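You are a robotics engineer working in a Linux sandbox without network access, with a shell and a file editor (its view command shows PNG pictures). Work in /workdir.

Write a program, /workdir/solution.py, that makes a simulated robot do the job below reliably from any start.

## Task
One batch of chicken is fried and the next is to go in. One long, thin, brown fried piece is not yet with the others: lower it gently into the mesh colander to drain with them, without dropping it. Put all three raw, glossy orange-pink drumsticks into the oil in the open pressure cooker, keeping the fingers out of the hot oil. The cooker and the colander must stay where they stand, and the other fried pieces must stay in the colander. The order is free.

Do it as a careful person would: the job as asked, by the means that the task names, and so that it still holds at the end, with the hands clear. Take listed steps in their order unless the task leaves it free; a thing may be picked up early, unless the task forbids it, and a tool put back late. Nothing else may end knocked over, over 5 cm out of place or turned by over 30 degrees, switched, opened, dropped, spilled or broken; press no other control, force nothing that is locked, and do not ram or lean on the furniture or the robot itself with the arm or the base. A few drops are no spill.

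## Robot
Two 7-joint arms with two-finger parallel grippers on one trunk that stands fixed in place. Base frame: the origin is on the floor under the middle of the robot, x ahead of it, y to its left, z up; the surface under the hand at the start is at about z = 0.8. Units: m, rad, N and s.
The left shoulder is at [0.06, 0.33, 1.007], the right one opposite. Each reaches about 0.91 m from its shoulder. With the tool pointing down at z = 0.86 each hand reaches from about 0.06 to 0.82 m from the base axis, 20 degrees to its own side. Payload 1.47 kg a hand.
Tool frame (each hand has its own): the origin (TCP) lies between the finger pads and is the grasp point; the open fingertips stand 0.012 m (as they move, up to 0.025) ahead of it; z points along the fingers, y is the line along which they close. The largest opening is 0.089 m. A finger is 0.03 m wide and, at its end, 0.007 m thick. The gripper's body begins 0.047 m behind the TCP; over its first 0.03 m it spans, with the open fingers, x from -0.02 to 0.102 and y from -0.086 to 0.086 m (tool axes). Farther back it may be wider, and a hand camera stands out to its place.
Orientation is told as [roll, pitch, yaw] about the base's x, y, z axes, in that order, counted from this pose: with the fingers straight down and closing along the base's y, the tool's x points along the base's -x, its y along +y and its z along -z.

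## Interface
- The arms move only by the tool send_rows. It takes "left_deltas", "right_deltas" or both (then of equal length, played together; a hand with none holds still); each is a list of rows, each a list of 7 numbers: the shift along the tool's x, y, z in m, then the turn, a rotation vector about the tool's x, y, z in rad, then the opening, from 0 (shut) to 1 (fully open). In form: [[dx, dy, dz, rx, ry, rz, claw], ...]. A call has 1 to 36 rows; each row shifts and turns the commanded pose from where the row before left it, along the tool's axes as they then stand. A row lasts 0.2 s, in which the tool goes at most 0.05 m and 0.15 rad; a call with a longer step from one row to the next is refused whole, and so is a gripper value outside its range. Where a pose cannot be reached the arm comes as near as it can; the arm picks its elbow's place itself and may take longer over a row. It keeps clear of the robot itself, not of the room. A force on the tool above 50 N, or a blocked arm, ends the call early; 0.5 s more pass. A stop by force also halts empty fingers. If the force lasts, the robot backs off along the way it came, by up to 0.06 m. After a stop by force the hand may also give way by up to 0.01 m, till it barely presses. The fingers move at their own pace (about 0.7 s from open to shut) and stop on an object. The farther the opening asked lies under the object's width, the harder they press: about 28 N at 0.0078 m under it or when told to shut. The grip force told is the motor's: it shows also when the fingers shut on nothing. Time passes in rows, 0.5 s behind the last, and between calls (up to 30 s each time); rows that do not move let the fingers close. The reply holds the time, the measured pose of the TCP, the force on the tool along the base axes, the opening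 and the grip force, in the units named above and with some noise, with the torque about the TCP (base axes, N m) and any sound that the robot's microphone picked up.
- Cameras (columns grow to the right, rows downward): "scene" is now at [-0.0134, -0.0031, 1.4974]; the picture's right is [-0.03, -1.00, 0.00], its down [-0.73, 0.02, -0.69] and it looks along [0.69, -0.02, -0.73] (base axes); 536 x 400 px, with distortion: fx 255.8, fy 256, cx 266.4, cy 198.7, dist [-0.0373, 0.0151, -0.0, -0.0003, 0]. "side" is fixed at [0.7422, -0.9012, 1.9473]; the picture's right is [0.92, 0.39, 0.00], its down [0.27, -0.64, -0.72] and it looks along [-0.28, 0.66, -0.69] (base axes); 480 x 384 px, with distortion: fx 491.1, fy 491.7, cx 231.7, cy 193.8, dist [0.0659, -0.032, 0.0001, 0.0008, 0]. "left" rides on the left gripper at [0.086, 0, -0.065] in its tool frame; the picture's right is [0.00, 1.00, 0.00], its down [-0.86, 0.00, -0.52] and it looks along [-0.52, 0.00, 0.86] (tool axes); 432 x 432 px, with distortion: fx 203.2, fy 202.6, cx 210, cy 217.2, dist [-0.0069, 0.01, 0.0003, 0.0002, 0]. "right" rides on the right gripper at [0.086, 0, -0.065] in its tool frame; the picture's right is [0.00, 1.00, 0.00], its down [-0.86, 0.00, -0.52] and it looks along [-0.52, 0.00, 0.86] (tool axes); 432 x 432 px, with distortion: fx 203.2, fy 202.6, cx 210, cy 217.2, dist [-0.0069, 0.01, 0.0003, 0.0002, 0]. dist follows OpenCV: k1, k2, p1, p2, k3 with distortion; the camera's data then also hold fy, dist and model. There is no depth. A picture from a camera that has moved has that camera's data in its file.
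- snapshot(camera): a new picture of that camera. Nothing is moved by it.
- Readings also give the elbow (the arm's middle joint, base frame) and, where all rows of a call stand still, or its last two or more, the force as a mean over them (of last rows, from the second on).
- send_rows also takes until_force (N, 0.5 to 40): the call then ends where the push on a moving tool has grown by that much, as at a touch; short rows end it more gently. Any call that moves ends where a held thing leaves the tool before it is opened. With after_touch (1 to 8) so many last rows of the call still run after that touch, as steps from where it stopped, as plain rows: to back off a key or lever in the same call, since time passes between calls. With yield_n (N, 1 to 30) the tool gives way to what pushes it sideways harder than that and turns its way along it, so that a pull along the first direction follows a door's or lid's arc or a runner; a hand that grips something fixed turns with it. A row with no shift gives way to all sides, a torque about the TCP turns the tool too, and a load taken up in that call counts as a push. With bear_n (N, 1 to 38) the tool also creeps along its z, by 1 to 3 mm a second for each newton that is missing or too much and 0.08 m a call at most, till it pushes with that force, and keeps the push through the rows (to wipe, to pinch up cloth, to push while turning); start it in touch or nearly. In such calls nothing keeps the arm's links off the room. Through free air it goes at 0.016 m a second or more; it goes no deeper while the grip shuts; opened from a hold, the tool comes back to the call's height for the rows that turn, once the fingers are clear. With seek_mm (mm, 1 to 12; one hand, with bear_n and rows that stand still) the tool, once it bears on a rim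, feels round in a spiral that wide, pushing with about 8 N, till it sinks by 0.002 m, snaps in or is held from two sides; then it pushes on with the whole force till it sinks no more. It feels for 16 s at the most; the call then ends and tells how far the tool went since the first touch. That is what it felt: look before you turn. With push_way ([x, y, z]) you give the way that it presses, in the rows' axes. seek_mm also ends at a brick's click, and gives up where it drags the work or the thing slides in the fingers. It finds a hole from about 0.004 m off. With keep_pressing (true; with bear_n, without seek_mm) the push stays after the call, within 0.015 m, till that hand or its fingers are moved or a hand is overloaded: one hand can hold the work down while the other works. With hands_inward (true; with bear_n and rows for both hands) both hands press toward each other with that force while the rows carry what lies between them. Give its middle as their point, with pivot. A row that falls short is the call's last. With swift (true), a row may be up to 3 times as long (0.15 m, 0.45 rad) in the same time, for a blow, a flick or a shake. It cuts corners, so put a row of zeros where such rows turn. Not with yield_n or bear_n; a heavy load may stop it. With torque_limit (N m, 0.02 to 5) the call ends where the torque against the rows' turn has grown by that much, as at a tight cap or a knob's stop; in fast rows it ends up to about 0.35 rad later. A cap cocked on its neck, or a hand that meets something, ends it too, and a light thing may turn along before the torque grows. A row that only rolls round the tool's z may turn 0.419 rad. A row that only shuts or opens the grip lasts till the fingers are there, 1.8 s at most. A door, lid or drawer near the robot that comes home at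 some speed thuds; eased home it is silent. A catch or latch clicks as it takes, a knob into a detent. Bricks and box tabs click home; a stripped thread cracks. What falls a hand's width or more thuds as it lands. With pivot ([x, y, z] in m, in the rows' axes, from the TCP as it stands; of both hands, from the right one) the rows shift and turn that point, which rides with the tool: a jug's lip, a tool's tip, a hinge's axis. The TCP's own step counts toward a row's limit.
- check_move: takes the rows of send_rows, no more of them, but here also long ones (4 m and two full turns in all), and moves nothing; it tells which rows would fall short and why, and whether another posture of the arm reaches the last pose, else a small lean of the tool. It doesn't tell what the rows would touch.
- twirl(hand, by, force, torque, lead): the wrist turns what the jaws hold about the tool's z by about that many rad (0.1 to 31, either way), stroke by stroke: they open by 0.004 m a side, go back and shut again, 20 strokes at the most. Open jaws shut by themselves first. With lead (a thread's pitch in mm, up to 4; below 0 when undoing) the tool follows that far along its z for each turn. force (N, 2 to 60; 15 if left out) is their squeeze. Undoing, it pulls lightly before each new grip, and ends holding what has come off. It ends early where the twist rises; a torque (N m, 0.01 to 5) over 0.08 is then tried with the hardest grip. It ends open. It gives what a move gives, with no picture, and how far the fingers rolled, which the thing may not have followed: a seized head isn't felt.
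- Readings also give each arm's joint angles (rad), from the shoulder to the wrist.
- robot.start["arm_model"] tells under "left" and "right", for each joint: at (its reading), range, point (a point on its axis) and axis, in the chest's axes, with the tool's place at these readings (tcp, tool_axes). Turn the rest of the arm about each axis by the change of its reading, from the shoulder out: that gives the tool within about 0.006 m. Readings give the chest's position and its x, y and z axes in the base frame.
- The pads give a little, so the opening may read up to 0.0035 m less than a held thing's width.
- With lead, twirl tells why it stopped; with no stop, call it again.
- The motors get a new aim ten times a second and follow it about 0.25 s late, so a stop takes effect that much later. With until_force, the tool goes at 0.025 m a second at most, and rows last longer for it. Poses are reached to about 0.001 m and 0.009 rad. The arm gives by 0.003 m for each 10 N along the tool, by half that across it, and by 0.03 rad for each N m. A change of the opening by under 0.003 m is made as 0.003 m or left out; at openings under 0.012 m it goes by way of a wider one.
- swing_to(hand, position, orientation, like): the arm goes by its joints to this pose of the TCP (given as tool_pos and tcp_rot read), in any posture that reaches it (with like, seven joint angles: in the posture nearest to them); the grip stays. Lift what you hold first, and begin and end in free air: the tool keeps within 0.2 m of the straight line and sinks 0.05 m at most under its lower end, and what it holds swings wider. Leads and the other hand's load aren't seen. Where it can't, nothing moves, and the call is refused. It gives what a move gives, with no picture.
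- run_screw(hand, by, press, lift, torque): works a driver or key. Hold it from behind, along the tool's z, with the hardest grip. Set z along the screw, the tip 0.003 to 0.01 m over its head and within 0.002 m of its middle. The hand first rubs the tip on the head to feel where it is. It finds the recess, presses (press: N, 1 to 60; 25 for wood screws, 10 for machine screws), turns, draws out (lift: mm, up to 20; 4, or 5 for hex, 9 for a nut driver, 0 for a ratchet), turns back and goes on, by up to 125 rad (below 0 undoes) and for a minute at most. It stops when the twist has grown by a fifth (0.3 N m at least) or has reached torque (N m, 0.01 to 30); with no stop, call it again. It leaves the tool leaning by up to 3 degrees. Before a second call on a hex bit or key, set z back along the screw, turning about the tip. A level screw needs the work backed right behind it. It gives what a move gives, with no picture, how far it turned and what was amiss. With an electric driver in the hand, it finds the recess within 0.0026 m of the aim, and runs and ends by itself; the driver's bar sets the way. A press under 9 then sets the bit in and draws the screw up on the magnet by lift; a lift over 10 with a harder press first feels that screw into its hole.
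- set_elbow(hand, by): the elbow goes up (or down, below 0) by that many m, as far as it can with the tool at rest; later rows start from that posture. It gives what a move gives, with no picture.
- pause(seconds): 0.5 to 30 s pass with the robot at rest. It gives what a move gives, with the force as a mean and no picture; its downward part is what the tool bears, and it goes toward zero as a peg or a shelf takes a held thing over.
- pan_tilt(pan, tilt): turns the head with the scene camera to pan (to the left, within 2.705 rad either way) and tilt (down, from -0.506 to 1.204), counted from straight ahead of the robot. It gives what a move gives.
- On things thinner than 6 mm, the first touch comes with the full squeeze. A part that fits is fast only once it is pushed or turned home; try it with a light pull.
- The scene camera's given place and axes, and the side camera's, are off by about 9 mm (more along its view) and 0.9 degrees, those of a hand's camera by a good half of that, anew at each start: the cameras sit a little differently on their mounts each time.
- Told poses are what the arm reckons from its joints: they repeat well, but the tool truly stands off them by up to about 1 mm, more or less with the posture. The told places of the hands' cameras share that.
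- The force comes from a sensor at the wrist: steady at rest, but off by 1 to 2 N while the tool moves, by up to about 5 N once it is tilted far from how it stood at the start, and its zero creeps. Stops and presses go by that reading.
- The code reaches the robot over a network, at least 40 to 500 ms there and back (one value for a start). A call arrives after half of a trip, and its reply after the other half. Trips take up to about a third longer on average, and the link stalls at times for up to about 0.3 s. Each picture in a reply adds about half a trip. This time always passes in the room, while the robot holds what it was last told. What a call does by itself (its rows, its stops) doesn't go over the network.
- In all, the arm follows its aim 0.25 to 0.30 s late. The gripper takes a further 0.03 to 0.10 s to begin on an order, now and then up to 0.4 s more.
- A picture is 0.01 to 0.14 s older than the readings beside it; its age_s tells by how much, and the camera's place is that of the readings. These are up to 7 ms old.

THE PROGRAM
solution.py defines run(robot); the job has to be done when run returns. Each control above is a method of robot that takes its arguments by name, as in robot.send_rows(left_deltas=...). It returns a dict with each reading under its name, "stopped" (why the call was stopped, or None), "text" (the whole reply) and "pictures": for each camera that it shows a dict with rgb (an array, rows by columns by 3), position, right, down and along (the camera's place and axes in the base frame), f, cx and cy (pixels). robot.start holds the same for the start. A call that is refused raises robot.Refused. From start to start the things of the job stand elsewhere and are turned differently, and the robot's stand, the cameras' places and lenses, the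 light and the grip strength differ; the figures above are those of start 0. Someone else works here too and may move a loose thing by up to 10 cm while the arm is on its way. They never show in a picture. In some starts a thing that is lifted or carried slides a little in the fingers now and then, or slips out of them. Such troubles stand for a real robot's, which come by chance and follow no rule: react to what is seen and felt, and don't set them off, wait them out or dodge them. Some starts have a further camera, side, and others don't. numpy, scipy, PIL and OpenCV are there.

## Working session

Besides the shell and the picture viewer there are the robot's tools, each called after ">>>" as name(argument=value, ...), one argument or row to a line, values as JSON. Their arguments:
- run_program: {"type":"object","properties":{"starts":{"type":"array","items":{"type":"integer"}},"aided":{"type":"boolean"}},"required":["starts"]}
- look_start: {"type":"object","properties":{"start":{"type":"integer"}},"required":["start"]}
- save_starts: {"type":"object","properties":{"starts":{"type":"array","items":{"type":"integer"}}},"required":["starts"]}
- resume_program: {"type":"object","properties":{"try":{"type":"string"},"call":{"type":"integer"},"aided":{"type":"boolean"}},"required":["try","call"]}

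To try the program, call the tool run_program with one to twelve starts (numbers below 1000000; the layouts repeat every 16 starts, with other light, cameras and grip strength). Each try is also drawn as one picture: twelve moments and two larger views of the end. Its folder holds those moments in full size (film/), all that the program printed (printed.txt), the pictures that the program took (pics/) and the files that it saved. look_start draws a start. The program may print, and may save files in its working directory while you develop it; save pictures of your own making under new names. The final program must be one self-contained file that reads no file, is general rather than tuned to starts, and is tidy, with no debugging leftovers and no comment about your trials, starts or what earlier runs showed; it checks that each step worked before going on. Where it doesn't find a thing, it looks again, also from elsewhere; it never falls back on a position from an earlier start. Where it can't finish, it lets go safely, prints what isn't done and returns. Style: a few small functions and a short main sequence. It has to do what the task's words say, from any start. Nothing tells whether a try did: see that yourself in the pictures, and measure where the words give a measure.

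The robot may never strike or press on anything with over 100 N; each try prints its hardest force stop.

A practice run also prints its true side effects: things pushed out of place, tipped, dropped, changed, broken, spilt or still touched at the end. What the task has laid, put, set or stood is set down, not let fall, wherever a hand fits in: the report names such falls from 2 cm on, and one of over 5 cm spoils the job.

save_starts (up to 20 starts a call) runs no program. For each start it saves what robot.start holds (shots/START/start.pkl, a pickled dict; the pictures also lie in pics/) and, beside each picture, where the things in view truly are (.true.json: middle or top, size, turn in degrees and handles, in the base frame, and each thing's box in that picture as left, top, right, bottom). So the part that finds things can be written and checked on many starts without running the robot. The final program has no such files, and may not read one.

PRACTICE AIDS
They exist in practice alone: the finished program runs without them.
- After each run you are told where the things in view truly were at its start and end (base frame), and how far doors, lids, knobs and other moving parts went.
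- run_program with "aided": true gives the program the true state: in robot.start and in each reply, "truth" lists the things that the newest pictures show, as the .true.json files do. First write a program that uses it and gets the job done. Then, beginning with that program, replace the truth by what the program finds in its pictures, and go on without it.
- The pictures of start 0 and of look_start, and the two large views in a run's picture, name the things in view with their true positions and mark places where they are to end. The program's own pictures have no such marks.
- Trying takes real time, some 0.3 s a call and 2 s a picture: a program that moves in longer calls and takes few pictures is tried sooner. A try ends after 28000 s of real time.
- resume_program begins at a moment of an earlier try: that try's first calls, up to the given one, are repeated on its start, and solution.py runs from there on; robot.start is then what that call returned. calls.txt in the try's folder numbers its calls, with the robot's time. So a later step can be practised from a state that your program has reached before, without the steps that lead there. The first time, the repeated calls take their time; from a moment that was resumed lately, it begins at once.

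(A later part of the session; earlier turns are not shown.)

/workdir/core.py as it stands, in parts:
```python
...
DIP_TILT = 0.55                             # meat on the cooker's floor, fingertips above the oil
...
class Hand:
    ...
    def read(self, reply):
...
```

>>> run_program(
  starts=[10,26,42],
  aided=true,
)

```text
start 10: the program ran to its end; ended at 116 s after 34 calls; force stops 0; side effects: none; picture: runs/013_start10/film.png
truly, at the start (base frame, m): long fried chicken piece middle [0.351, -0.356, 0.819], turned -90.0 degrees; colander top [0.609, 0.048, 0.916], turned -90.0 degrees; marinated drumstick middle [0.211, 0.118, 0.822], turned -90.0 degrees; cooker top [0.672, 0.29, 0.935], turned -83.0 degrees; marinated drumstick middle [0.425, 0.283, 0.82], turned -164.0 degrees; marinated drumstick middle [0.411, -0.042, 0.82], turned 11.0 degrees; fried thigh middle [0.594, 0.105, 0.943], turned -90.0 degrees; fried drumstick middle [0.565, 0.038, 0.936], turned -90.0 degrees; mesh colander middle [0.609, 0.048, 0.945], turned -90.0 degrees; small fried chicken piece middle [0.642, 0.123, 0.944], turned -89.0 degrees; left burner knob middle [0.525, 0.2, 0.858], turned to -0.0 degrees (shut 0.0, open 170.0); fried drumstick middle [0.631, 0.047, 0.938], turned -90.0 degrees; pressure cooker middle [0.664, 0.353, 0.993], turned -83.0 degrees; fried thigh middle [0.615, -0.011, 0.938], turned -90.0 degrees
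truly, at the end (base frame, m): long fried chicken piece middle [0.351, -0.356, 0.819], turned -90.0 degrees; colander top [0.609, 0.048, 0.916], turned -90.0 degrees; marinated drumstick middle [0.217, 0.119, 0.822], turned -92.0 degrees; cooker top [0.672, 0.29, 0.935], turned -83.0 degrees; marinated drumstick middle [0.426, 0.281, 0.82], turned -161.0 degrees; marinated drumstick middle [0.408, -0.035, 0.82], turned 7.0 degrees; steel plate middle [0.35, -0.361, 0.811], turned -90.0 degrees; egg bowl middle [0.565, -0.51, 0.835], turned -90.0 degrees; pressure cooker middle [0.664, 0.353, 0.993], turned -83.0 degrees; raw chicken plate middle [0.535, 0.585, 0.809], turned -90.0 degrees
truly, parts that move: left burner knob turns from 0 (shut) to 170 (open) degrees: -0 at the start, -0 to -0 on the way, -0 at the end; middle burner knob turns from 0 (shut) to 170 (open) degrees: -0 at the start, -0 to -0 on the way, -0 at the end; right burner knob turns from 0 (shut) to 170 (open) degrees: -0 at the start, -0 to -0 on the way, -0 at the end; right pan cupboard door turns from 0 (shut) to 108 (open) degrees: 0 at the start, 0 to 0 on the way, 0 at the end
[((0.0209, 21.1), (0.0204, 21.2)), ((0.0216, 23.7), (0.0216, 23.5)), ((0.0204, 23.6), (0.0204, 24.0))]

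start 26: the program ran to its end; ended at 105 s after 34 calls; force stops 0; side effects: none; picture: runs/013_start26/film.png
truly, at the start (base frame, m): long fried chicken piece middle [0.351, -0.356, 0.819], turned -90.0 degrees; colander top [0.609, 0.048, 0.916], turned -90.0 degrees; marinated drumstick middle [0.211, 0.118, 0.822], turned -90.0 degrees; marinated drumstick middle [0.425, 0.283, 0.82], turned -164.0 degrees; marinated drumstick middle [0.411, -0.042, 0.82], turned 11.0 degrees; fried thigh middle [0.594, 0.105, 0.943], turned -90.0 degrees; fried drumstick middle [0.565, 0.038, 0.936], turned -90.0 degrees; mesh colander middle [0.609, 0.048, 0.945], turned -90.0 degrees; small fried chicken piece middle [0.642, 0.123, 0.944], turned -89.0 degrees; left burner knob middle [0.525, 0.2, 0.858], turned to -0.0 degrees (shut 0.0, open 170.0); pressure cooker middle [0.664, 0.353, 0.993], turned -83.0 degrees; fried drumstick middle [0.631, 0.047, 0.938], turned -90.0 degrees
truly, at the end (base frame, m): long fried chicken piece middle [0.351, -0.356, 0.819], turned -90.0 degrees; colander top [0.609, 0.048, 0.916], turned -90.0 degrees; marinated drumstick middle [0.214, 0.119, 0.822], turned -91.0 degrees; marinated drumstick middle [0.425, 0.282, 0.82], turned -162.0 degrees; marinated drumstick middle [0.408, -0.033, 0.82], turned 8.0 degrees; steel plate middle [0.35, -0.361, 0.811], turned -90.0 degrees; egg bowl middle [0.565, -0.51, 0.835], turned -90.0 degrees; pressure cooker middle [0.664, 0.353, 0.993], turned -83.0 degrees; raw chicken plate middle [0.535, 0.585, 0.809], turned -90.0 degrees
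truly, parts that move: left burner knob turns from 0 (shut) to 170 (open) degrees: -0 at the start, -0 to -0 on the way, -0 at the end; middle burner knob turns from 0 (shut) to 170 (open) degrees: -0 at the start, -0 to -0 on the way, -0 at the end; right burner knob turns from 0 (shut) to 170 (open) degrees: -0 at the start, -0 to -0 on the way, -0 at the end; right pan cupboard door turns from 0 (shut) to 108 (open) degrees: 0 at the start, 0 to 0 on the way, 0 at the end
[((0.0208, 23.3), (0.0208, 23.8)), ((0.0211, 24.7), (0.0211, 24.9)), ((0.0203, 23.7), (0.0203, 23.8))]

start 42: the program ran to its end; ended at 106 s after 34 calls; force stops 0; side effects: none; picture: runs/013_start42/film.png
truly, at the start (base frame, m): long fried chicken piece middle [0.351, -0.356, 0.819], turned -90.0 degrees; colander top [0.609, 0.048, 0.916], turned -90.0 degrees; marinated drumstick middle [0.211, 0.118, 0.822], turned -90.0 degrees; cooker top [0.672, 0.29, 0.935], turned -83.0 degrees; marinated drumstick middle [0.425, 0.283, 0.82], turned -164.0 degrees; marinated drumstick middle [0.411, -0.042, 0.82], turned 11.0 degrees; fried drumstick middle [0.565, 0.038, 0.936], turned -90.0 degrees; fried thigh middle [0.594, 0.105, 0.943], turned -90.0 degrees; left burner knob middle [0.525, 0.2, 0.858], turned to -0.0 degrees (shut 0.0, open 170.0); fried thigh middle [0.615, -0.011, 0.938], turned -90.0 degrees; middle burner knob middle [0.517, -0.03, 0.858], turned to -0.0 degrees (shut 0.0, open 170.0); pressure cooker middle [0.664, 0.353, 0.993], turned -83.0 degrees; mesh colander middle [0.609, 0.048, 0.945], turned -90.0 degrees; small fried chicken piece middle [0.642, 0.123, 0.944], turned -89.0 degrees
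truly, at the end (base frame, m): long fried chicken piece middle [0.351, -0.356, 0.819], turned -90.0 degrees; marinated drumstick middle [0.214, 0.118, 0.822], turned -91.0 degrees; cooker top [0.672, 0.29, 0.935], turned -83.0 degrees; marinated drumstick middle [0.426, 0.282, 0.82], turned -162.0 degrees; marinated drumstick middle [0.409, -0.033, 0.82], turned 8.0 degrees; steel plate middle [0.35, -0.361, 0.811], turned -90.0 degrees; egg bowl middle [0.565, -0.51, 0.835], turned -90.0 degrees; raw chicken plate middle [0.535, 0.585, 0.809], turned -90.0 degrees; pressure cooker middle [0.664, 0.353, 0.993], turned -83.0 degrees; skimmer middle [0.33, 0.723, 0.802], turned -90.0 degrees
truly, parts that move: left burner knob turns from 0 (shut) to 170 (open) degrees: -0 at the start, -0 to -0 on the way, -0 at the end; middle burner knob turns from 0 (shut) to 170 (open) degrees: -0 at the start, -0 to -0 on the way, -0 at the end; right burner knob turns from 0 (shut) to 170 (open) degrees: -0 at the start, -0 to -0 on the way, -0 at the end; right pan cupboard door turns from 0 (shut) to 108 (open) degrees: 0 at the start, 0 to 0 on the way, 0 at the end
[((0.0208, 24.5), (0.0208, 24.8)), ((0.0216, 24.6), (0.0216, 24.7)), ((0.0203, 23.8), (0.0203, 23.2))]
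```

```bash
cd /workdir && cat core.py
```

```text
"""Puts the three raw drumsticks into the cooker's oil and the stray fried piece into the colander.

The left hand handles the raw meat and the right hand the fried piece. A pose is
[x, y, z, heading, lean_x, lean_y]: the heading is the way the hand camera stands out, and
the lean is the angle by which the fingers point away from straight down, along x and y.
"""
from dataclasses import dataclass
from itertools import combinations, product

import cv2
import numpy as np
from scipy.optimize import least_squares
from scipy.signal import fftconvolve
from scipy.spatial.transform import Rotation

COUNTER, KNOBS, STOVE, OIL = 0.80, 0.878, 0.895, 0.955    # heights
LYING = COUNTER + 0.02                      # height of the axis of a piece on the counter
LANE_X, CARRY_Z = 0.34, 0.95                # the free lane along the counter
COOKER_RIM, COOKER_RADIUS = 1.055, 0.107
COLANDER_RIM, COLANDER_RADIUS = 0.995, 0.12
FULL_GAP, SLACK = 0.0888, 0.026             # the widest opening, and the play round a piece
DIP_TILT = 0.55                             # meat on the cooker's floor, fingertips above the oil
DRUMSTICKS = 3
# Half widths along a piece, from its thick end to its thin end.
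OUTLINE = {'raw': ([-0.062, -0.045, -0.02, 0.028, 0.062], [0.01, 0.021, 0.025, 0.011, 0.011]),
           'fried': ([-0.058, 0.0, 0.058], [0.011, 0.015, 0.011])}


class Mishap(Exception):
    """A step did not end as it should."""


@dataclass
class Piece:
    kind: str
    xy: np.ndarray
    heading: float

    def point(self, along):
        return self.xy + along * unit(self.heading)

    def covers(self, xy, margin=0.0):
        along, across = (xy - self.xy) @ unit(self.heading), (xy - self.xy) @ unit(self.heading + np.pi / 2)
        places, widths = OUTLINE[self.kind]
        return (abs(along) < places[-1] + margin) & (abs(across) < np.interp(along, places, widths) + margin)


@dataclass(frozen=True)
class Hold:
    """A way to hold a piece."""
    along: float    # where, from its middle toward its thin end
    width: float
    force: float    # firm enough to carry it, too light to crush it
    depth: float    # height of the fingertips over the counter
    leans: tuple    # the tilts and rolls of the hand that may be used


UPRIGHT = ((0, 0),)
LEANING = UPRIGHT + ((0, 0.2), (0, -0.2), (0, 0.4), (0, -0.4), (0.3, 0), (-0.3, 0))
BY_BONE = Hold(along=0.039, width=0.022, force=19, depth=0.0015, leans=UPRIGHT)
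BY_MEAT = Hold(along=-0.015, width=0.046, force=10, depth=0.0015, leans=LEANING)
BY_MIDDLE = Hold(along=0.0, width=0.033, force=10, depth=0.008, leans=LEANING[:3])


@dataclass
class Kitchen:
    cooker: np.ndarray
    colander: np.ndarray
    pile: np.ndarray = None     # the fried pieces' middle, from the colander's
    frying: np.ndarray = None   # places that meat takes up in the oil, from the cooker's middle


# ---------------------------------------------------------------- geometry

def unit(angle):
    return np.array([np.cos(angle), np.sin(angle)])


def wrap(angle):
    return (angle + np.pi) % (2 * np.pi) - np.pi


def length(vectors):
    return np.linalg.norm(vectors, axis=-1)


def grid(centre, half, step):
    axes = [c + step * np.arange(-round(h / step), round(h / step) + 1)
            for c, h in zip(centre, np.broadcast_to(half, 2))]
    return np.stack(np.meshgrid(*axes, indexing='ij'), -1)


def pose_at(xy, z, heading=0.0, tilt=0.0, roll=0.0):
    """Tilt leans the fingers along the heading, roll to the left of it."""
    return np.r_[xy, z, heading, tilt * unit(heading) + roll * unit(heading + np.pi / 2)]


def at_height(pose, z):
    return np.r_[pose[:2], z, pose[3:]]


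def drawn_back(pose, z=CARRY_Z):
    """The pose moved along the fingers to the height z."""
    fingers = tool_axes(pose)[:, 2]
    return np.r_[pose[:3] + fingers * (z - pose[2]) / fingers[2], pose[3:]]


def turned(pose, heading):
    """The pose turned about the vertical, lean and all."""
    lean = complex(*pose[4:]) * np.exp(1j * (heading - pose[3]))
    return np.r_[pose[:3], heading, lean.real, lean.imag]


def tool_axes(pose):
    turn = Rotation.from_rotvec([pose[5], -pose[4], 0]) * Rotation.from_rotvec([0, 0, pose[3]])
    return turn.as_matrix() * [1, -1, -1]


def hand_outline(pose, gap):
    """Points on the fingers, knuckles, body, wrist and camera of a hand at this pose."""
    finger, knuckle, tip = gap / 2 + 0.008, 0.054 + 0.36 * gap, 0.025 - 1.65 * gap ** 2
    boxes = [((-0.015, 0.015), (gap / 2, finger), (-0.04, tip)),
             ((-0.015, 0.015), (-gap / 2, -finger), (-0.04, tip)),
             ((-0.018, 0.018), (-knuckle, knuckle), (-0.075, -0.04)),
             ((-0.058, 0.0), (-0.02, 0.02), (-0.125, -0.078)),
             ((-0.04, 0.04), (-0.052, 0.052), (-0.22, -0.1)),
             ((0.0, 0.102), (-0.025, 0.025), (-0.08, -0.047))]
    shares = np.array(list(product((0, 0.5, 1), (0, 0.5, 1), np.linspace(0, 1, 5))))
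    points = np.vstack([low + shares * (high - low) for low, high in np.transpose(boxes, (0, 2, 1))])
    return pose[:3] + points @ tool_axes(pose).T


# ---------------------------------------------------------------- seeing

def camera_axes(pic):
    return np.column_stack([pic['right'], pic['down'], pic['along']])


def lens(pic):
    matrix = [[pic['f'], 0, pic['cx']], [0, pic.get('fy', pic['f']), pic['cy']], [0, 0, 1]]
    return np.array(matrix, float), np.array(pic.get('dist', np.zeros(5)), float)


def remounted(pic, mount):
    """The picture with its camera shifted by mount[:3] and turned by mount[3:]."""
    axes = camera_axes(pic)
    right, down, along = (axes @ Rotation.from_rotvec(mount[3:]).as_matrix()).T
    return {**pic, 'position': pic['position'] + axes @ mount[:3], 'right': right, 'down': down, 'along': along}


def on_counter(pic, sights):
    rays = sights @ camera_axes(pic).T
    return pic['position'][:2] + rays[:, :2] * (COUNTER - pic['position'][2]) / rays[:, 2:]


def fit_mount(pics):
    """How the camera sits on its mount, such that the pictures agree on the counter's grain."""
    views, pairs = [], []
    for pic in pics:
        grey = np.uint8(255 * np.sqrt(pic['rgb'].mean(2) / 255))
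        marks, looks = cv2.SIFT_create(contrastThreshold=0.01).detectAndCompute(grey, None)
        sights = cv2.undistortPoints(cv2.KeyPoint_convert(marks)[:, None], *lens(pic))[:, 0]
        views.append((pic, np.c_[sights, np.ones(len(sights))], looks))
    for (a, sights_a, looks_a), (b, sights_b, looks_b) in combinations(views, 2):
        matches = cv2.BFMatcher(crossCheck=True).match(looks_a, looks_b)
        sights_a, sights_b = sights_a[[m.queryIdx for m in matches]], sights_b[[m.trainIdx for m in matches]]
        near = length(on_counter(a, sights_a) - on_counter(b, sights_b)) < 0.04
        pairs.append((a, sights_a[near], b, sights_b[near]))

    def misfit(mount):
        gaps = [on_counter(remounted(a, mount), u) - on_counter(remounted(b, mount), v) for a, u, b, v in pairs]
        return np.r_[np.vstack(gaps).ravel(), 0.2 * mount[:3], 0.1 * mount[3:]]

    mount = np.zeros(6)
    for scale in (0.008, 0.002):
        mount = least_squares(misfit, mount, loss='cauchy', f_scale=scale, x_scale=0.01).x
    return mount


def from_above(pic, image, xy, z):
    """The image's values at the places xy of the plane at height z; nan outside the picture."""
    local = (np.dstack([xy, np.full(xy.shape[:2], z)]) - pic['position']) @ camera_axes(pic)
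    x, y = np.clip(local[..., :2] / np.maximum(local[..., 2:], 1e-3), -1.3, 1.3).transpose(2, 0, 1)
    matrix, (k1, k2, *_) = lens(pic)
    gain = 1 + k1 * (x * x + y * y) + k2 * (x * x + y * y) ** 2
    u, v = matrix[0, 0] * gain * x + matrix[0, 2], matrix[1, 1] * gain * y + matrix[1, 2]
    return cv2.remap(np.float32(image), np.float32(u), np.float32(v), cv2.INTER_LINEAR, borderValue=np.nan)


def open_fingers(pic):
    """The pixels that the open fingers and the gripper's body may hide."""
    y, x = (np.indices(pic['rgb'].shape[:2]) - [[[pic['cy']]], [[pic['cx']]]]) / pic['f']
    return (y > 0.8) | ((y > 0.14) & (abs(x) > 0.3))


def redness(pic):
    """How red each pixel is, with the colour cast taken out; yellow does not count."""
    rgb = cv2.GaussianBlur(np.float32(pic['rgb']), (0, 0), 0.6)
    total = rgb.sum(2)
    shares = rgb / (total[..., None] + 1)
    grey = (np.ptp(shares, axis=2) < 0.13) & (total > 60) & (total < 650)
    if grey.sum() > 500:
        rgb /= 3 * np.median(shares[grey], 0)
    r, g, b = rgb.transpose(2, 0, 1) / (rgb.sum(2) + 30)
    return np.where(g - b < 0.21, r - g, 0)


def as_piece(points, red, step):
    """The piece that a red patch is: a drumstick tapers to its bone, the fried piece does not."""
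    axis = np.linalg.eigh(np.cov(points.T))[1][:, 1]
    for _ in range(3):
        along = points @ axis
        thin, thick = sorted([points[along < along.min() + 0.045], points[along > along.max() - 0.045]], key=len)
        axis = thin.mean(0) - thick.mean(0)
        axis /= length(axis) + 1e-9
    low, high = np.percentile((points - thin.mean(0)) @ axis, [0.3, 99.7])
    width, taper = len(thick) * step ** 2 / 0.045, len(thick) / len(thin)
    if taper > 1.4 and 0.033 < width < 0.06 and red > 0.14:
        kind = 'raw'
    elif taper < 1.3 and width < 0.036 and red < 0.205:
        kind = 'fried'
    else:
        return None
    middle = thin.mean(0) + axis * (low + high) / 2
    return Piece(kind, middle, np.arctan2(axis[1], axis[0])) if 0.095 < high - low < 0.15 else None


def find_pieces(pic, kitchen, step=0.002):
    """The whole pieces that the picture shows on the counter."""
    xy = grid((LANE_X, pic['position'][1]), (0.24, 0.45), step)
    red = from_above(pic, np.where(open_fingers(pic), np.nan, redness(pic)), xy, LYING)
    hidden = cv2.dilate(np.uint8(np.isnan(red)), np.ones((5, 5)), borderValue=1) > 0
    red = np.nan_to_num(red)
    peak = cv2.dilate(cv2.GaussianBlur(red, (0, 0), 1.5), np.ones((15, 15)))
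    found = []
    for share in (0.5, 0.62, 0.74):
        meat = cv2.medianBlur(np.uint8(red > np.maximum(0.07, share * peak)), 5)
        meat = cv2.morphologyEx(meat, cv2.MORPH_OPEN, cv2.getStructuringElement(cv2.MORPH_ELLIPSE, (7, 7)))
        count, labels = cv2.connectedComponents(meat)
        for patch in (labels == k for k in range(1, count)):
            if 0.0018 < patch.sum() * step ** 2 < 0.0075 and not hidden[patch].any():
                piece = as_piece(xy[patch], np.median(red[patch]), step)
                if piece and all(length(piece.xy - other.xy) > 0.03 for other in found):
                    found.append(piece)
    return [piece for piece in found if piece.xy[0] < kitchen.colander[0] - 0.1]


def find_rim(pics, z, radius, centre, half, step=0.002):
    """The middle of the round rim of this height and size, or None where the pictures show none."""
    xy = grid(centre, half + radius, step)
    offsets = grid((0, 0), radius + 0.01, step) @ [1, 1j]
    band = abs(abs(offsets) - radius) < 0.006
    ring = band * np.exp(-2j * np.angle(offsets)) / band.sum()
    scores = []
    for pic in pics:
        grey = cv2.GaussianBlur(from_above(pic, np.log(pic['rgb'].mean(2) + 25), xy, z), (0, 0), 1.0)
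        dx, dy = np.nan_to_num(np.gradient(grey))
        scores.append(fftconvolve((dx + 1j * dy) ** 2 / (dx ** 2 + dy ** 2 + 0.02 ** 2), ring, 'same').real)
    score = np.mean(scores, 0) * (abs(xy - centre) <= half).all(2)
    find_rim.score = score.max()
    return xy.reshape(-1, 2)[score.argmax()] if score.max() > 0.3 else None


def find_cooker(pics, near, half):
    return find_rim(pics, COOKER_RIM, COOKER_RADIUS + 0.004, near, half)


def find_colander(pics, near, half):
    return find_rim(pics, COLANDER_RIM, COLANDER_RADIUS, near, half)


def meat_in(pic, centre, radius, step=0.004):
    """The places in a vessel that meat takes up, from the vessel's middle."""
    offsets = grid((0, 0), radius, step)
    red = np.nan_to_num(from_above(pic, redness(pic), centre + offsets, OIL))
    return offsets[(cv2.medianBlur(np.uint8(red > 0.08), 3) > 0) & (length(offsets) < radius)]


# ---------------------------------------------------------------- moving

class Hand:
    def __init__(self, robot, side):
        self.robot, self.side, self.sign = robot, side, 1 if side == 'left' else -1
        self.mount, self.opening = np.zeros(6), FULL_GAP
        self.read(robot.start)

    def bearing(self, position):
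        """The way from the shoulder; the wrist turns half a turn to either side of it."""
        return np.arctan2(position[1] - 0.33 * self.sign, position[0] - 0.06)

    def read(self, reply):
        position = reply[f'{self.side}_tool_pos']
        axes = Rotation.from_euler('xyz', reply[f'{self.side}_tcp_rot']).as_matrix() * [-1, 1, -1]
        lean = np.arccos(np.clip(-axes[2, 2], -1, 1)) * unit(np.arctan2(axes[1, 2], axes[0, 2]))
        x, y, _ = Rotation.from_rotvec([-lean[1], lean[0], 0]).apply(axes[:, 0])
        wound = self.bearing(position) + self.sign * reply[f'{self.side}_joint angles'][6]
        self.pose = np.r_[position, wound + wrap(np.arctan2(y, x) - wound), lean]
        self.gap, self.squeeze = reply[f'{self.side}_finger_gap'], reply[f'{self.side}_gripper_force']

    def rows(self, poses, step, turn):
        """Rows through the poses, which turn the wrist the way that it can go."""
        way = [self.pose]
        for pose in poses:
            bearing = self.bearing(pose)
            if length(pose[:2] - way[-1][:2]) < 0.05 and abs(wrap(pose[3] - way[-1][3])) < 0.4:
                bearing = way[-1][3]
            change = np.r_[pose[:3], bearing + wrap(pose[3] - bearing), pose[4:]] - way[-1]
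            count = int(max(length(change[:3]) / step, (abs(change[3]) + length(change[4:])) / turn)) + 1
            way += [way[-1] + change * k / count for k in range(1, count + 1)]
        return [np.r_[(b - a)[:3] @ tool_axes(a), Rotation.from_matrix(tool_axes(a).T @ tool_axes(b)).as_rotvec(),
                      self.opening / FULL_GAP].tolist() for a, b in zip(way, way[1:])]

    def send(self, rows, **options):
        """Plays the rows; returns why they were stopped, or None."""
        for first in range(0, len(rows), 36):
            reply = self.robot.send_rows(**{f'{self.side}_deltas': rows[first:first + 36]}, **options)
            self.read(reply)
            if reply['stopped']:
                return reply['stopped']
        return None

    def move(self, *poses, step=0.04):
        stopped = self.send(self.rows(poses, step, 0.14))
        if stopped or length(self.pose[:3] - poses[-1][:3]) > 0.008:
            raise Mishap(stopped or 'the hand fell short of its aim')

    def is_near(self, pose):
        return length(pose[:3] - self.pose[:3]) < 0.05 and abs(wrap(pose[3] - self.pose[3])) < 0.4

    def route(self, pose):
        """The way to a pose: up, into the lane, along it while turning, and out again."""
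        if self.is_near(pose):
            return [pose]
        start = at_height(self.pose, max(self.pose[2], CARRY_Z))
        return [start, np.r_[LANE_X, start[1:]], np.r_[LANE_X, pose[1:]], pose]

    def travel(self, pose):
        self.move(*self.route(pose))

    def reaches(self, pose):
        rows = self.rows([*self.route(drawn_back(pose)), pose], 0.15, 0.5)
        reply = self.robot.check_move(**{f'{self.side}_deltas': rows})
        return 'fall short' not in reply['text']

    def lower(self, z, force, step=0.005):
        """Goes straight down to z, or to a touch; returns by how much it stayed above z."""
        self.send(self.rows([at_height(self.pose, z)], step, 0.14), until_force=force)
        return self.pose[2] - z

    def set_opening(self, opening):
        self.opening = min(opening, FULL_GAP)
        self.send([[0, 0, 0, 0, 0, 0, self.opening / FULL_GAP]])

    def pinch(self, force):
        """Closes in small steps till the fingers touch, then till they press with about this force."""
        while self.squeeze < force - 5.5 and self.opening > 0.0151:
            missing = (force - self.squeeze) / 2500 if self.squeeze > 2 else 0
            self.set_opening(max(self.opening - max(missing, 0.0031), 0.012))

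    def holds(self):
        return self.squeeze > 2 and self.gap > 0.008

    def look(self):
        return remounted(self.robot.snapshot(camera=self.side)['pictures'][self.side], self.mount)


def park(hand):
    hand.travel(pose_at((LANE_X, 0.52 * hand.sign), 1.18))


def calibrate(hand):
    """Finds the camera's mounting error from views of the counter at several turns of the hand."""
    pics = [remounted(hand.robot.start['pictures'][hand.side], hand.mount)]
    turn = np.sign(hand.pose[3])
    for z, heading in ((1.05, 1.9 * turn), (1.0, 0.8 * turn), (1.2, -0.4 * turn)):
        hand.travel(pose_at((LANE_X, 0.24 * hand.sign + 0.05 * turn), z, heading, 0.25))
        pics.append(hand.look())
    hand.mount = fit_mount(pics)


def find_kitchen(hand):
    """Looks down on the stove from pairs of places, till the cooker and the colander are found."""
    for y in (0.12, 0.35, -0.1):
        pics = []
        for aside in (0.08, -0.08):
            hand.move(pose_at((0.5, y + aside), 1.25, tilt=0.55))
            pics.append(hand.look())
        cooker, colander = find_cooker(pics, (0.62, y), 0.25), find_colander(pics, (0.62, y), 0.25)
        if cooker is not None and colander is not None and length(cooker - colander) > 0.2:
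            pile = meat_in(pics[1], colander, 0.09)
            if len(pile) > 100:
                return Kitchen(cooker, colander, pile.mean(0), np.zeros((0, 2)))
    raise Mishap('the cooker and the colander were not found')


# ---------------------------------------------------------------- taking a piece

def survey(hand, kind, kitchen):
    """The pieces on the counter, from the first place that shows one of this kind."""
    hand.opening = FULL_GAP
    for y in (0.2, 0.45, -0.1):
        hand.travel(pose_at((LANE_X + 0.02, y * hand.sign), 1.2))
        pieces = find_pieces(hand.look(), kitchen)
        if any(piece.kind == kind for piece in pieces):
            return pieces
    return []


def is_clear(points, kitchen, others, margin=0.008):
    """Whether the points stay clear of the stove, the vessels and the other pieces."""
    xy, z = points[:, :2], points[:, 2] - margin
    depth = xy[:, 0] - kitchen.colander[0] + margin
    blocked = ((depth > -0.085) & (z < STOVE)) | ((depth > -0.105) & (z < KNOBS))
    blocked |= (length(xy - kitchen.colander) < COLANDER_RADIUS + margin) & (z < COLANDER_RIM)
    blocked |= (length(xy - kitchen.cooker) < COOKER_RADIUS + 0.02 + margin) & (z < COOKER_RIM)
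    for piece in others:
        blocked |= piece.covers(xy, margin / 2) & (z < LYING + 0.02)
    return not blocked.any()


def grip_pose(piece, hold, turn, lean):
    pose = pose_at(piece.point(hold.along), LYING, piece.heading + turn, *lean)
    lowest = min(hand_outline(pose, gap)[:, 2].min() for gap in (hold.width, hold.width + SLACK))
    return drawn_back(pose, LYING + COUNTER + hold.depth - lowest)


def plan_grip(hand, piece, others, kitchen):
    """The best hold and pose that are clear and within reach. A drumstick is best held by its bone,
    with the camera on that side; failing that it is taken by the meat, to be laid down better."""
    turns = sorted((0, np.pi), key=lambda turn: abs(wrap(piece.heading + turn - hand.bearing(piece.xy))))
    ways = [(BY_BONE, [0]), (BY_MEAT, turns)] if piece.kind == 'raw' else [(BY_MIDDLE, turns)]
    for hold, turns in ways:
        for lean, skew, turn in product(hold.leans, (0, 0.2, -0.2), turns):
            pose = grip_pose(piece, hold, turn + skew, lean)
            points = np.vstack([hand_outline(pose, hold.width + SLACK), hand_outline(drawn_back(pose), FULL_GAP)])
            if abs(wrap(pose[3] - hand.bearing(pose))) < 3.0 and is_clear(points, kitchen, others) and hand.reaches(pose):
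                return hold, pose
    raise Mishap(f'no clear grip on the {piece.kind} piece')


def aim(hand, piece, others, kitchen):
    """Brings the hand over the piece, following it if it has been moved; returns the hold and its pose."""
    hold, pose = plan_grip(hand, piece, others, kitchen)
    for _ in range(3):
        hand.travel(drawn_back(pose))
        seen = sorted(find_pieces(hand.look(), kitchen), key=lambda other: length(other.xy - piece.xy))
        if not seen or seen[0].kind != piece.kind or length(seen[0].xy - piece.xy) > 0.12:
            break
        earlier, piece = piece, seen[0]
        others = seen[1:] + [other for other in others if all(length(other.xy - s.xy) > 0.04 for s in seen)]
        hold, pose = plan_grip(hand, piece, others, kitchen)
        if length(piece.xy - earlier.xy) < 0.025:
            return hold, pose
    raise Mishap(f'the {piece.kind} piece is not where it was')


def take(hand, hold, pose):
    hand.opening = hold.width + SLACK
    hand.move(*hand.route(drawn_back(pose)), at_height(pose, pose[2] + 0.055))
    if hand.lower(pose[2], force=4) > 0.004:
        raise Mishap('the fingers met something on their way down')
    hand.pinch(hold.force)
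    if not hand.holds() or abs(hand.gap - hold.width) > 0.008:
        hand.set_opening(hold.width + SLACK)
        raise Mishap('the fingers did not close on the piece as planned')
    hand.move(at_height(hand.pose, pose[2] + 0.055), drawn_back(pose), step=0.025)
    hand.pinch(hold.force)
    if not hand.holds():
        raise Mishap('the piece slipped out')


def let_go(hand, clear_z):
    hand.set_opening(hand.gap + 0.018)
    hand.move(at_height(hand.pose, hand.pose[2] + 0.03), step=0.015)
    hand.move(at_height(hand.pose, clear_z))


def lay_down(hand, grip, others):
    """Sets the piece taken at the pose grip down along the lane, on a free spot where it is easy to take."""
    spots = grid((LANE_X - 0.01, grip[1]), (0.04, 0.2), 0.02).reshape(-1, 2)
    cost = length(spots - grip[:2])
    for piece in others:
        cost += 10 * np.maximum(0, (0.15 if piece.kind == 'raw' else 0.18) - length(spots - piece.xy))
    heading = np.pi / 2 * np.sign(np.sin(grip[3]))
    hand.travel(turned(np.r_[spots[cost.argmin()], CARRY_Z, grip[3:]], heading))
    hand.lower(COUNTER + 0.02, force=3)
    let_go(hand, CARRY_Z)


# ---------------------------------------------------------------- putting it in its place

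def cooker_slot(frying):
    """The dipping pose, from the cooker's middle, that fits and gives the drumstick the most room.
    Toward the wall the hand leans sideways, so that its knuckles stay near the middle."""
    taken = frying if len(frying) else grid((0, -COOKER_RADIUS), (0.1, 0), 0.01).reshape(-1, 2)
    along = np.linspace(-0.05, 0.05, 6)
    slots = []
    for heading, ahead, aside in product(np.linspace(-0.6, 0.6, 9), (0.015, 0.03, 0.045), np.linspace(-0.045, 0.045, 13)):
        pose = pose_at(ahead * unit(heading) + aside * unit(heading + np.pi / 2), 0, heading, DIP_TILT, 7 * aside)
        pose[2] = OIL + 0.016 - hand_outline(pose, 0.04)[:, 2].min()
        points, bone = hand_outline(pose, 0.04), tool_axes(pose)[:2, 0]
        axis = pose[:2] + np.outer(along - 0.025, bone / length(bone))
        if (length(points[points[:, 2] < COOKER_RIM + 0.008, :2]).max() < COOKER_RADIUS - 0.011
                and length(axis).max() < COOKER_RADIUS - 0.025):
            room = length(axis[:, None] - taken).min(1) - np.interp(along, *OUTLINE['raw'])
            slots.append((room.min() + room.mean(), pose))
    return max(slots, key=lambda slot: slot[0])[1]


def over_cooker(kitchen):
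    """The pose from which the camera looks straight down into the cooker."""
    return pose_at(kitchen.cooker - (0.06, 0), COOKER_RIM + 0.13, tilt=DIP_TILT)


def into_cooker(hand, kitchen):
    """Dips the drumstick meat first and lets go of its bone above the oil."""
    hand.travel(over_cooker(kitchen))
    cooker = find_cooker([hand.look()], kitchen.cooker, 0.11)
    if cooker is None:
        raise Mishap('the cooker is not under the hand')
    kitchen.cooker = cooker
    slot = cooker_slot(kitchen.frying) + np.r_[cooker, 0, 0, 0, 0]
    hand.move(at_height(slot, COOKER_RIM + 0.11))
    if hand.lower(slot[2], force=4) > 0.028 and hand.holds():
        raise Mishap('the drumstick did not go down to the oil')
    let_go(hand, COOKER_RIM + 0.11)


def count_frying(hand, kitchen):
    """Looks into the cooker; tells whether there is more meat in the oil than before."""
    hand.opening = FULL_GAP
    hand.move(over_cooker(kitchen))
    before, kitchen.frying = kitchen.frying, meat_in(hand.look(), kitchen.cooker, COOKER_RADIUS - 0.005)
    return len(kitchen.frying) > len(before) + 50


def into_colander(hand, kitchen):
    """Lowers the fried piece till it lies on the others."""
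    entry = pose_at(kitchen.pile / 2, COLANDER_RIM + 0.11, -np.pi / 2, roll=0.22)
    hand.travel(entry + np.r_[kitchen.colander, 0, 0, 0, 0])
    colander = find_colander([hand.look()], kitchen.colander, 0.11)
    if colander is None:
        raise Mishap('the colander is not under the hand')
    kitchen.colander = colander
    hand.move(entry + np.r_[colander, 0, 0, 0, 0])
    hand.lower(COLANDER_RIM + 0.02, force=3)
    hand.lower(COLANDER_RIM - 0.05, force=2, step=0.0015)
    if hand.pose[2] > COLANDER_RIM + 0.015 or not hand.holds():
        raise Mishap('the fried piece did not go down into the colander')
    let_go(hand, entry[2])


def transfer(hand, kind, count, kitchen):
    """Takes pieces of this kind to their vessel, starting afresh after a mishap; returns how many got there."""
    done = 0
    for attempt in range(count + 7):
        pieces = survey(hand, kind, kitchen) if done < count else []
        if not pieces:
            break
        choice = sorted((piece for piece in pieces if piece.kind == kind), key=lambda piece: piece.xy[0])
        piece = choice[0]
        others = [other for other in pieces if other is not piece]
        try:
            hold, grip = aim(hand, piece, others, kitchen)
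            take(hand, hold, grip)
            if kind == 'fried':
                into_colander(hand, kitchen)
                done += 1
            elif hold is BY_BONE:
                into_cooker(hand, kitchen)
                done += count_frying(hand, kitchen)
            else:
                lay_down(hand, grip, others)
        except Mishap as mishap:
            print(f'Starting afresh: {mishap}')
            hand.move(at_height(hand.pose, 1.17 if hand.pose[0] > 0.5 else max(hand.pose[2], CARRY_Z)))
            if hand.holds():
                lay_down(hand, grip, others)
    park(hand)
    return done


def run(robot):
    left, right = Hand(robot, 'left'), Hand(robot, 'right')
    calibrate(right)
    park(right)
    calibrate(left)
    kitchen = find_kitchen(left)
    frying = transfer(left, 'raw', DRUMSTICKS, kitchen)
    draining = transfer(right, 'fried', 1, kitchen)
    print(f'{frying} of {DRUMSTICKS} drumsticks in the oil, {draining} of 1 fried piece in the colander')
```

```bash
cd /workdir && cat dev.py dips.py potpics.py mont.py geo.py; ls; ls runs
```

```text
# ==== DEV ====
import functools, traceback
np.set_printoptions(precision=3, suppress=True, linewidth=200)
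_log = open('log.txt', 'w')
_T = [0.0, 0]
def LOG(*a): print(f'[{_T[1]} {_T[0]:.0f}s]', *a, file=_log, flush=True)
def _short(x):
    if isinstance(x, np.ndarray) and x.size > 12: return f'arr{x.shape}'
    if isinstance(x, Kitchen): return f'K({x.cooker} {x.colander} {x.pile})'
    if isinstance(x, Piece): return f'{x.kind}{x.xy}@{np.degrees(x.heading):.0f}'
    if isinstance(x, Hold): return f'hold{x.along}'
    if isinstance(x, (list, tuple)): return '[' + ', '.join(map(_short, x)) + ']'
    return str(x)
def _trace(name):
    f = globals()[name]
    @functools.wraps(f)
    def g(*a, **k):
        try: r = f(*a, **k)
        except Mishap as m:
            LOG(name, 'MISHAP', m); raise
        LOG(name, '->', _short(r), round(g.score, 2) if hasattr(g, 'score') else ''); return r
    globals()[name] = g
for _n in 'fit_mount find_pieces find_rim meat_in plan_grip take lay_down cooker_slot into_cooker into_colander find_kitchen'.split():
    if _n in globals(): _trace(_n)
class _Spy:
    def __init__(s, r): s._r = r; s.start = r.start; s.Refused = r.Refused
    def __getattr__(s, name):
        def call(**k):
            o = getattr(s._r, name)(**k); _T[1] += 1 + 0 * (name == 'check_move'); _T[0] = o.get('time_s', _T[0])
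            side = 'left' if 'left_deltas' in k else 'right'
            if name == 'send_rows' and not (o[side + '_gripper_force'] < 1 and not any(k[side + '_deltas'][-1][:6])):
                LOG(' ', side[0], len(k[side + '_deltas']), 'uf' if 'until_force' in k else '', np.array(o[side + '_tool_pos']), np.round(o[side + '_tcp_rot'], 2), 'gap', o[side + '_finger_gap'], o[side + '_gripper_force'], 'F', np.round(o[side + '_force'], 1), 'j7', o[side + '_joint angles'][6], (o['stopped'] or '')[:110], [l for l in o['text'].split('\n') if 'sound' in l.lower() or 'hear' in l.lower()] or '')
            elif name == 'check_move': ('fall short' in o['text']) and LOG('  check', o['text'][:150])
            elif name == 'snapshot' and 'truth' in o:
                LOG('  truth', *[f"{t['name'][:4]}{np.array(t['centre'])}@{t.get('yaw', 0):.0f}" for t in o['truth'] if t['name'].startswith(('mari', 'long'))])
            return o
        return call
_run = run
def run(robot):
    try: _run(_Spy(robot))
    except Exception: LOG(traceback.format_exc()); raise
import sys,re
for r in sys.argv[1:]:
    L=open(f'runs/{r}/log.txt').read().split('\n');print('==',r)
    for i,l in enumerate(L):
        if 'cooker_slot' in l:
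            hov=L[i-3];tz=float(re.findall(r'[\d.]+',hov.split('[')[2].split(']')[0])[2])
            held=[m for m in re.findall(r'mari\[([^\]]*)\]',L[i-2]) if float(m.split()[2])>1.05]
            dip=L[i+2];z=dip.split('[')[2].split(']')[0].split()[2]
            print('slot',l.split('-> ')[1][:46],'hang %.3f'%(tz-float(held[0].split()[2])) if held else '','gap',' '.join(hov.split('gap ')[1].split()[:2]),'dip z',z,'gap',dip.split('gap ')[1][:36],dip.split('): ')[1][:22] if '): ' in dip else '')
        if 'MISHAP' in l and l!=L[i-1]: print(l[:120])
import sys,glob,json,cv2,numpy as np,geo,core
ims=[]
for r in sys.argv[1:]:
    row=[]
    for f in sorted(glob.glob(f'runs/{r}/pics/*_left.png')):
        p=geo.loadpic(f)
        if p['position'][0]>0.6: row.append(cv2.resize(p['rgb'][90:330,90:330,::-1],(300,300),interpolation=cv2.INTER_CUBIC))
    row=row[1::2][-3:] if len(row)%2==0 else row[-5::2]
    ims.append(np.hstack(row+[np.zeros((300,300,3),np.uint8)]*(3-len(row))))
if len(ims)%2: ims.append(ims[0]*0)
cv2.imwrite('v/a.png',np.vstack([np.hstack(ims[i:i+2]) for i in range(0,len(ims),2)]))
import sys,cv2,numpy as np
def mont(files,out,cols,scale=1.0,label=True):
    ims=[cv2.imread(f) if isinstance(f,str) else f for f in files]
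    ims=[cv2.resize(i,None,fx=scale,fy=scale,interpolation=cv2.INTER_CUBIC if scale>1 else cv2.INTER_AREA) for i in ims]
    h=max(i.shape[0] for i in ims);w=max(i.shape[1] for i in ims)
    rows=(len(ims)+cols-1)//cols
    M=np.zeros((rows*h,cols*w,3),np.uint8)
    for k,i in enumerate(ims):
        if label and isinstance(files[k],str): cv2.putText(i,files[k][-34:],(3,12),0,0.42,(0,255,255),1)
        M[k//cols*h:k//cols*h+i.shape[0],k%cols*w:k%cols*w+i.shape[1]]=i
    cv2.imwrite(out,M)
if __name__=='__main__':
    mont(sys.argv[4:],sys.argv[1],int(sys.argv[2]),float(sys.argv[3]))
import numpy as np,cv2,pickle,json,glob
def proj(p,P):
    P=np.asarray(P,float); d=P-np.array(p['position'])
    x=d@np.array(p['right']);y=d@np.array(p['down']);z=d@np.array(p['along'])
    x=x/z;y=y/z;k1,k2,p1,p2,k3=p.get('dist',[0]*5);r=x*x+y*y;f=1+k1*r+k2*r*r+k3*r**3
    return np.stack([p['f']*(x*f+2*p1*x*y+p2*(r+2*x*x))+p['cx'],p.get('fy',p['f'])*(y*f+p1*(r+2*y*y)+2*p2*x*y)+p['cy']],-1)
def circ(c,r,z,n=90):
    a=np.linspace(0,2*np.pi,n);return np.stack([c[0]+r*np.cos(a),c[1]+r*np.sin(a),z+0*a],-1)
def load(s): return pickle.load(open(f'shots/{s}/start.pkl','rb'))
def loadpic(f):
    p=json.load(open(f[:-4]+'.json'))
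    for k in ('position','right','down','along','dist'):
        if k in p: p[k]=np.array(p[k])
    p['rgb']=cv2.imread(f)[:,:,::-1].copy(); return p
def truth(s):
    seen={}
    for f in glob.glob(f'shots/{s}/pics/*.true.json'):
        for t in json.load(open(f))['things']:
            seen[(t['name'],str(t.get('centre',t.get('top'))))]=t
    return list(seen.values())
core.py
dev.py
dips.py
geo.py
lib0.py
mont.py
per.py
per2.py
per3.py
pics
potpics.py
runs
shots
solution.py
start0
summ.py
survey_collector.py
t1.py
t2.py
t3.py
t4.py
t5.py
t6.py
t7.py
v
002_start3
003_start3
005_start100
005_start101
005_start106
005_start107
005_start108
005_start109
005_start110
005_start111
006_start4
007_start4
008_start0
008_start13
008_start4
009_start0
009_start10
009_start8
010_start4
011_start10
011_start8
012_start9
013_start10
013_start26
013_start42
```

```bash
cd /workdir && python3 - <<'E'
s=open('core.py').read()
s=s.replace("(force - self.squeeze) / 2500","(force - self.squeeze) / 3300")
s=s.replace("COOKER_RIM + 0.13, tilt=DIP_TILT","COOKER_RIM + 0.14, tilt=DIP_TILT")
open('core.py','w').write(s)
E
cat core.py dev.py > solution.py; cat summ.py; ls runs/011_start10 runs/011_start10/film; cat runs/011_start10/printed.txt
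```

```text
import pickle,json,glob,sys,numpy as np
for s in map(int,sys.argv[1:]):
    d=pickle.load(open(f'shots/{s}/start.pkl','rb'))
    print('==',s,d['left_tool_pos'],d['left_tcp_rot'],d['right_tool_pos'],d['right_tcp_rot'],d['head pan, tilt'],d['chest position'],list(d['pictures']), [ (p['rgb'].shape[:2],round(p['f'])) for p in d['pictures'].values()])
    seen={}
    for f in glob.glob(f'shots/{s}/pics/*.true.json'):
        for t in json.load(open(f))['things']:
            seen[(t['name'],str(t.get('centre',t.get('top'))))]=t
    for k in sorted(seen):
        t=seen[k]; print('   ',t['name'],t.get('centre',t.get('top')),t.get('size'),t.get('yaw'),t.get('tilt'),t.get('foot_top_z'))
runs/011_start10:
calls.txt
film
film.png
log.txt
pics
printed.txt
solution.py

runs/011_start10/film:
00_0s.png
01_32s.png
02_49s.png
03_74s.png
04_98s.png
05_116s.png
06_148s.png
07_181s.png
08_229s.png
09_286s.png
10_338s.png
11_410s.png
Starting afresh: the drumstick did not go down to the oil
3 of 3 drumsticks in the oil, 1 of 1 fried piece in the colander
```

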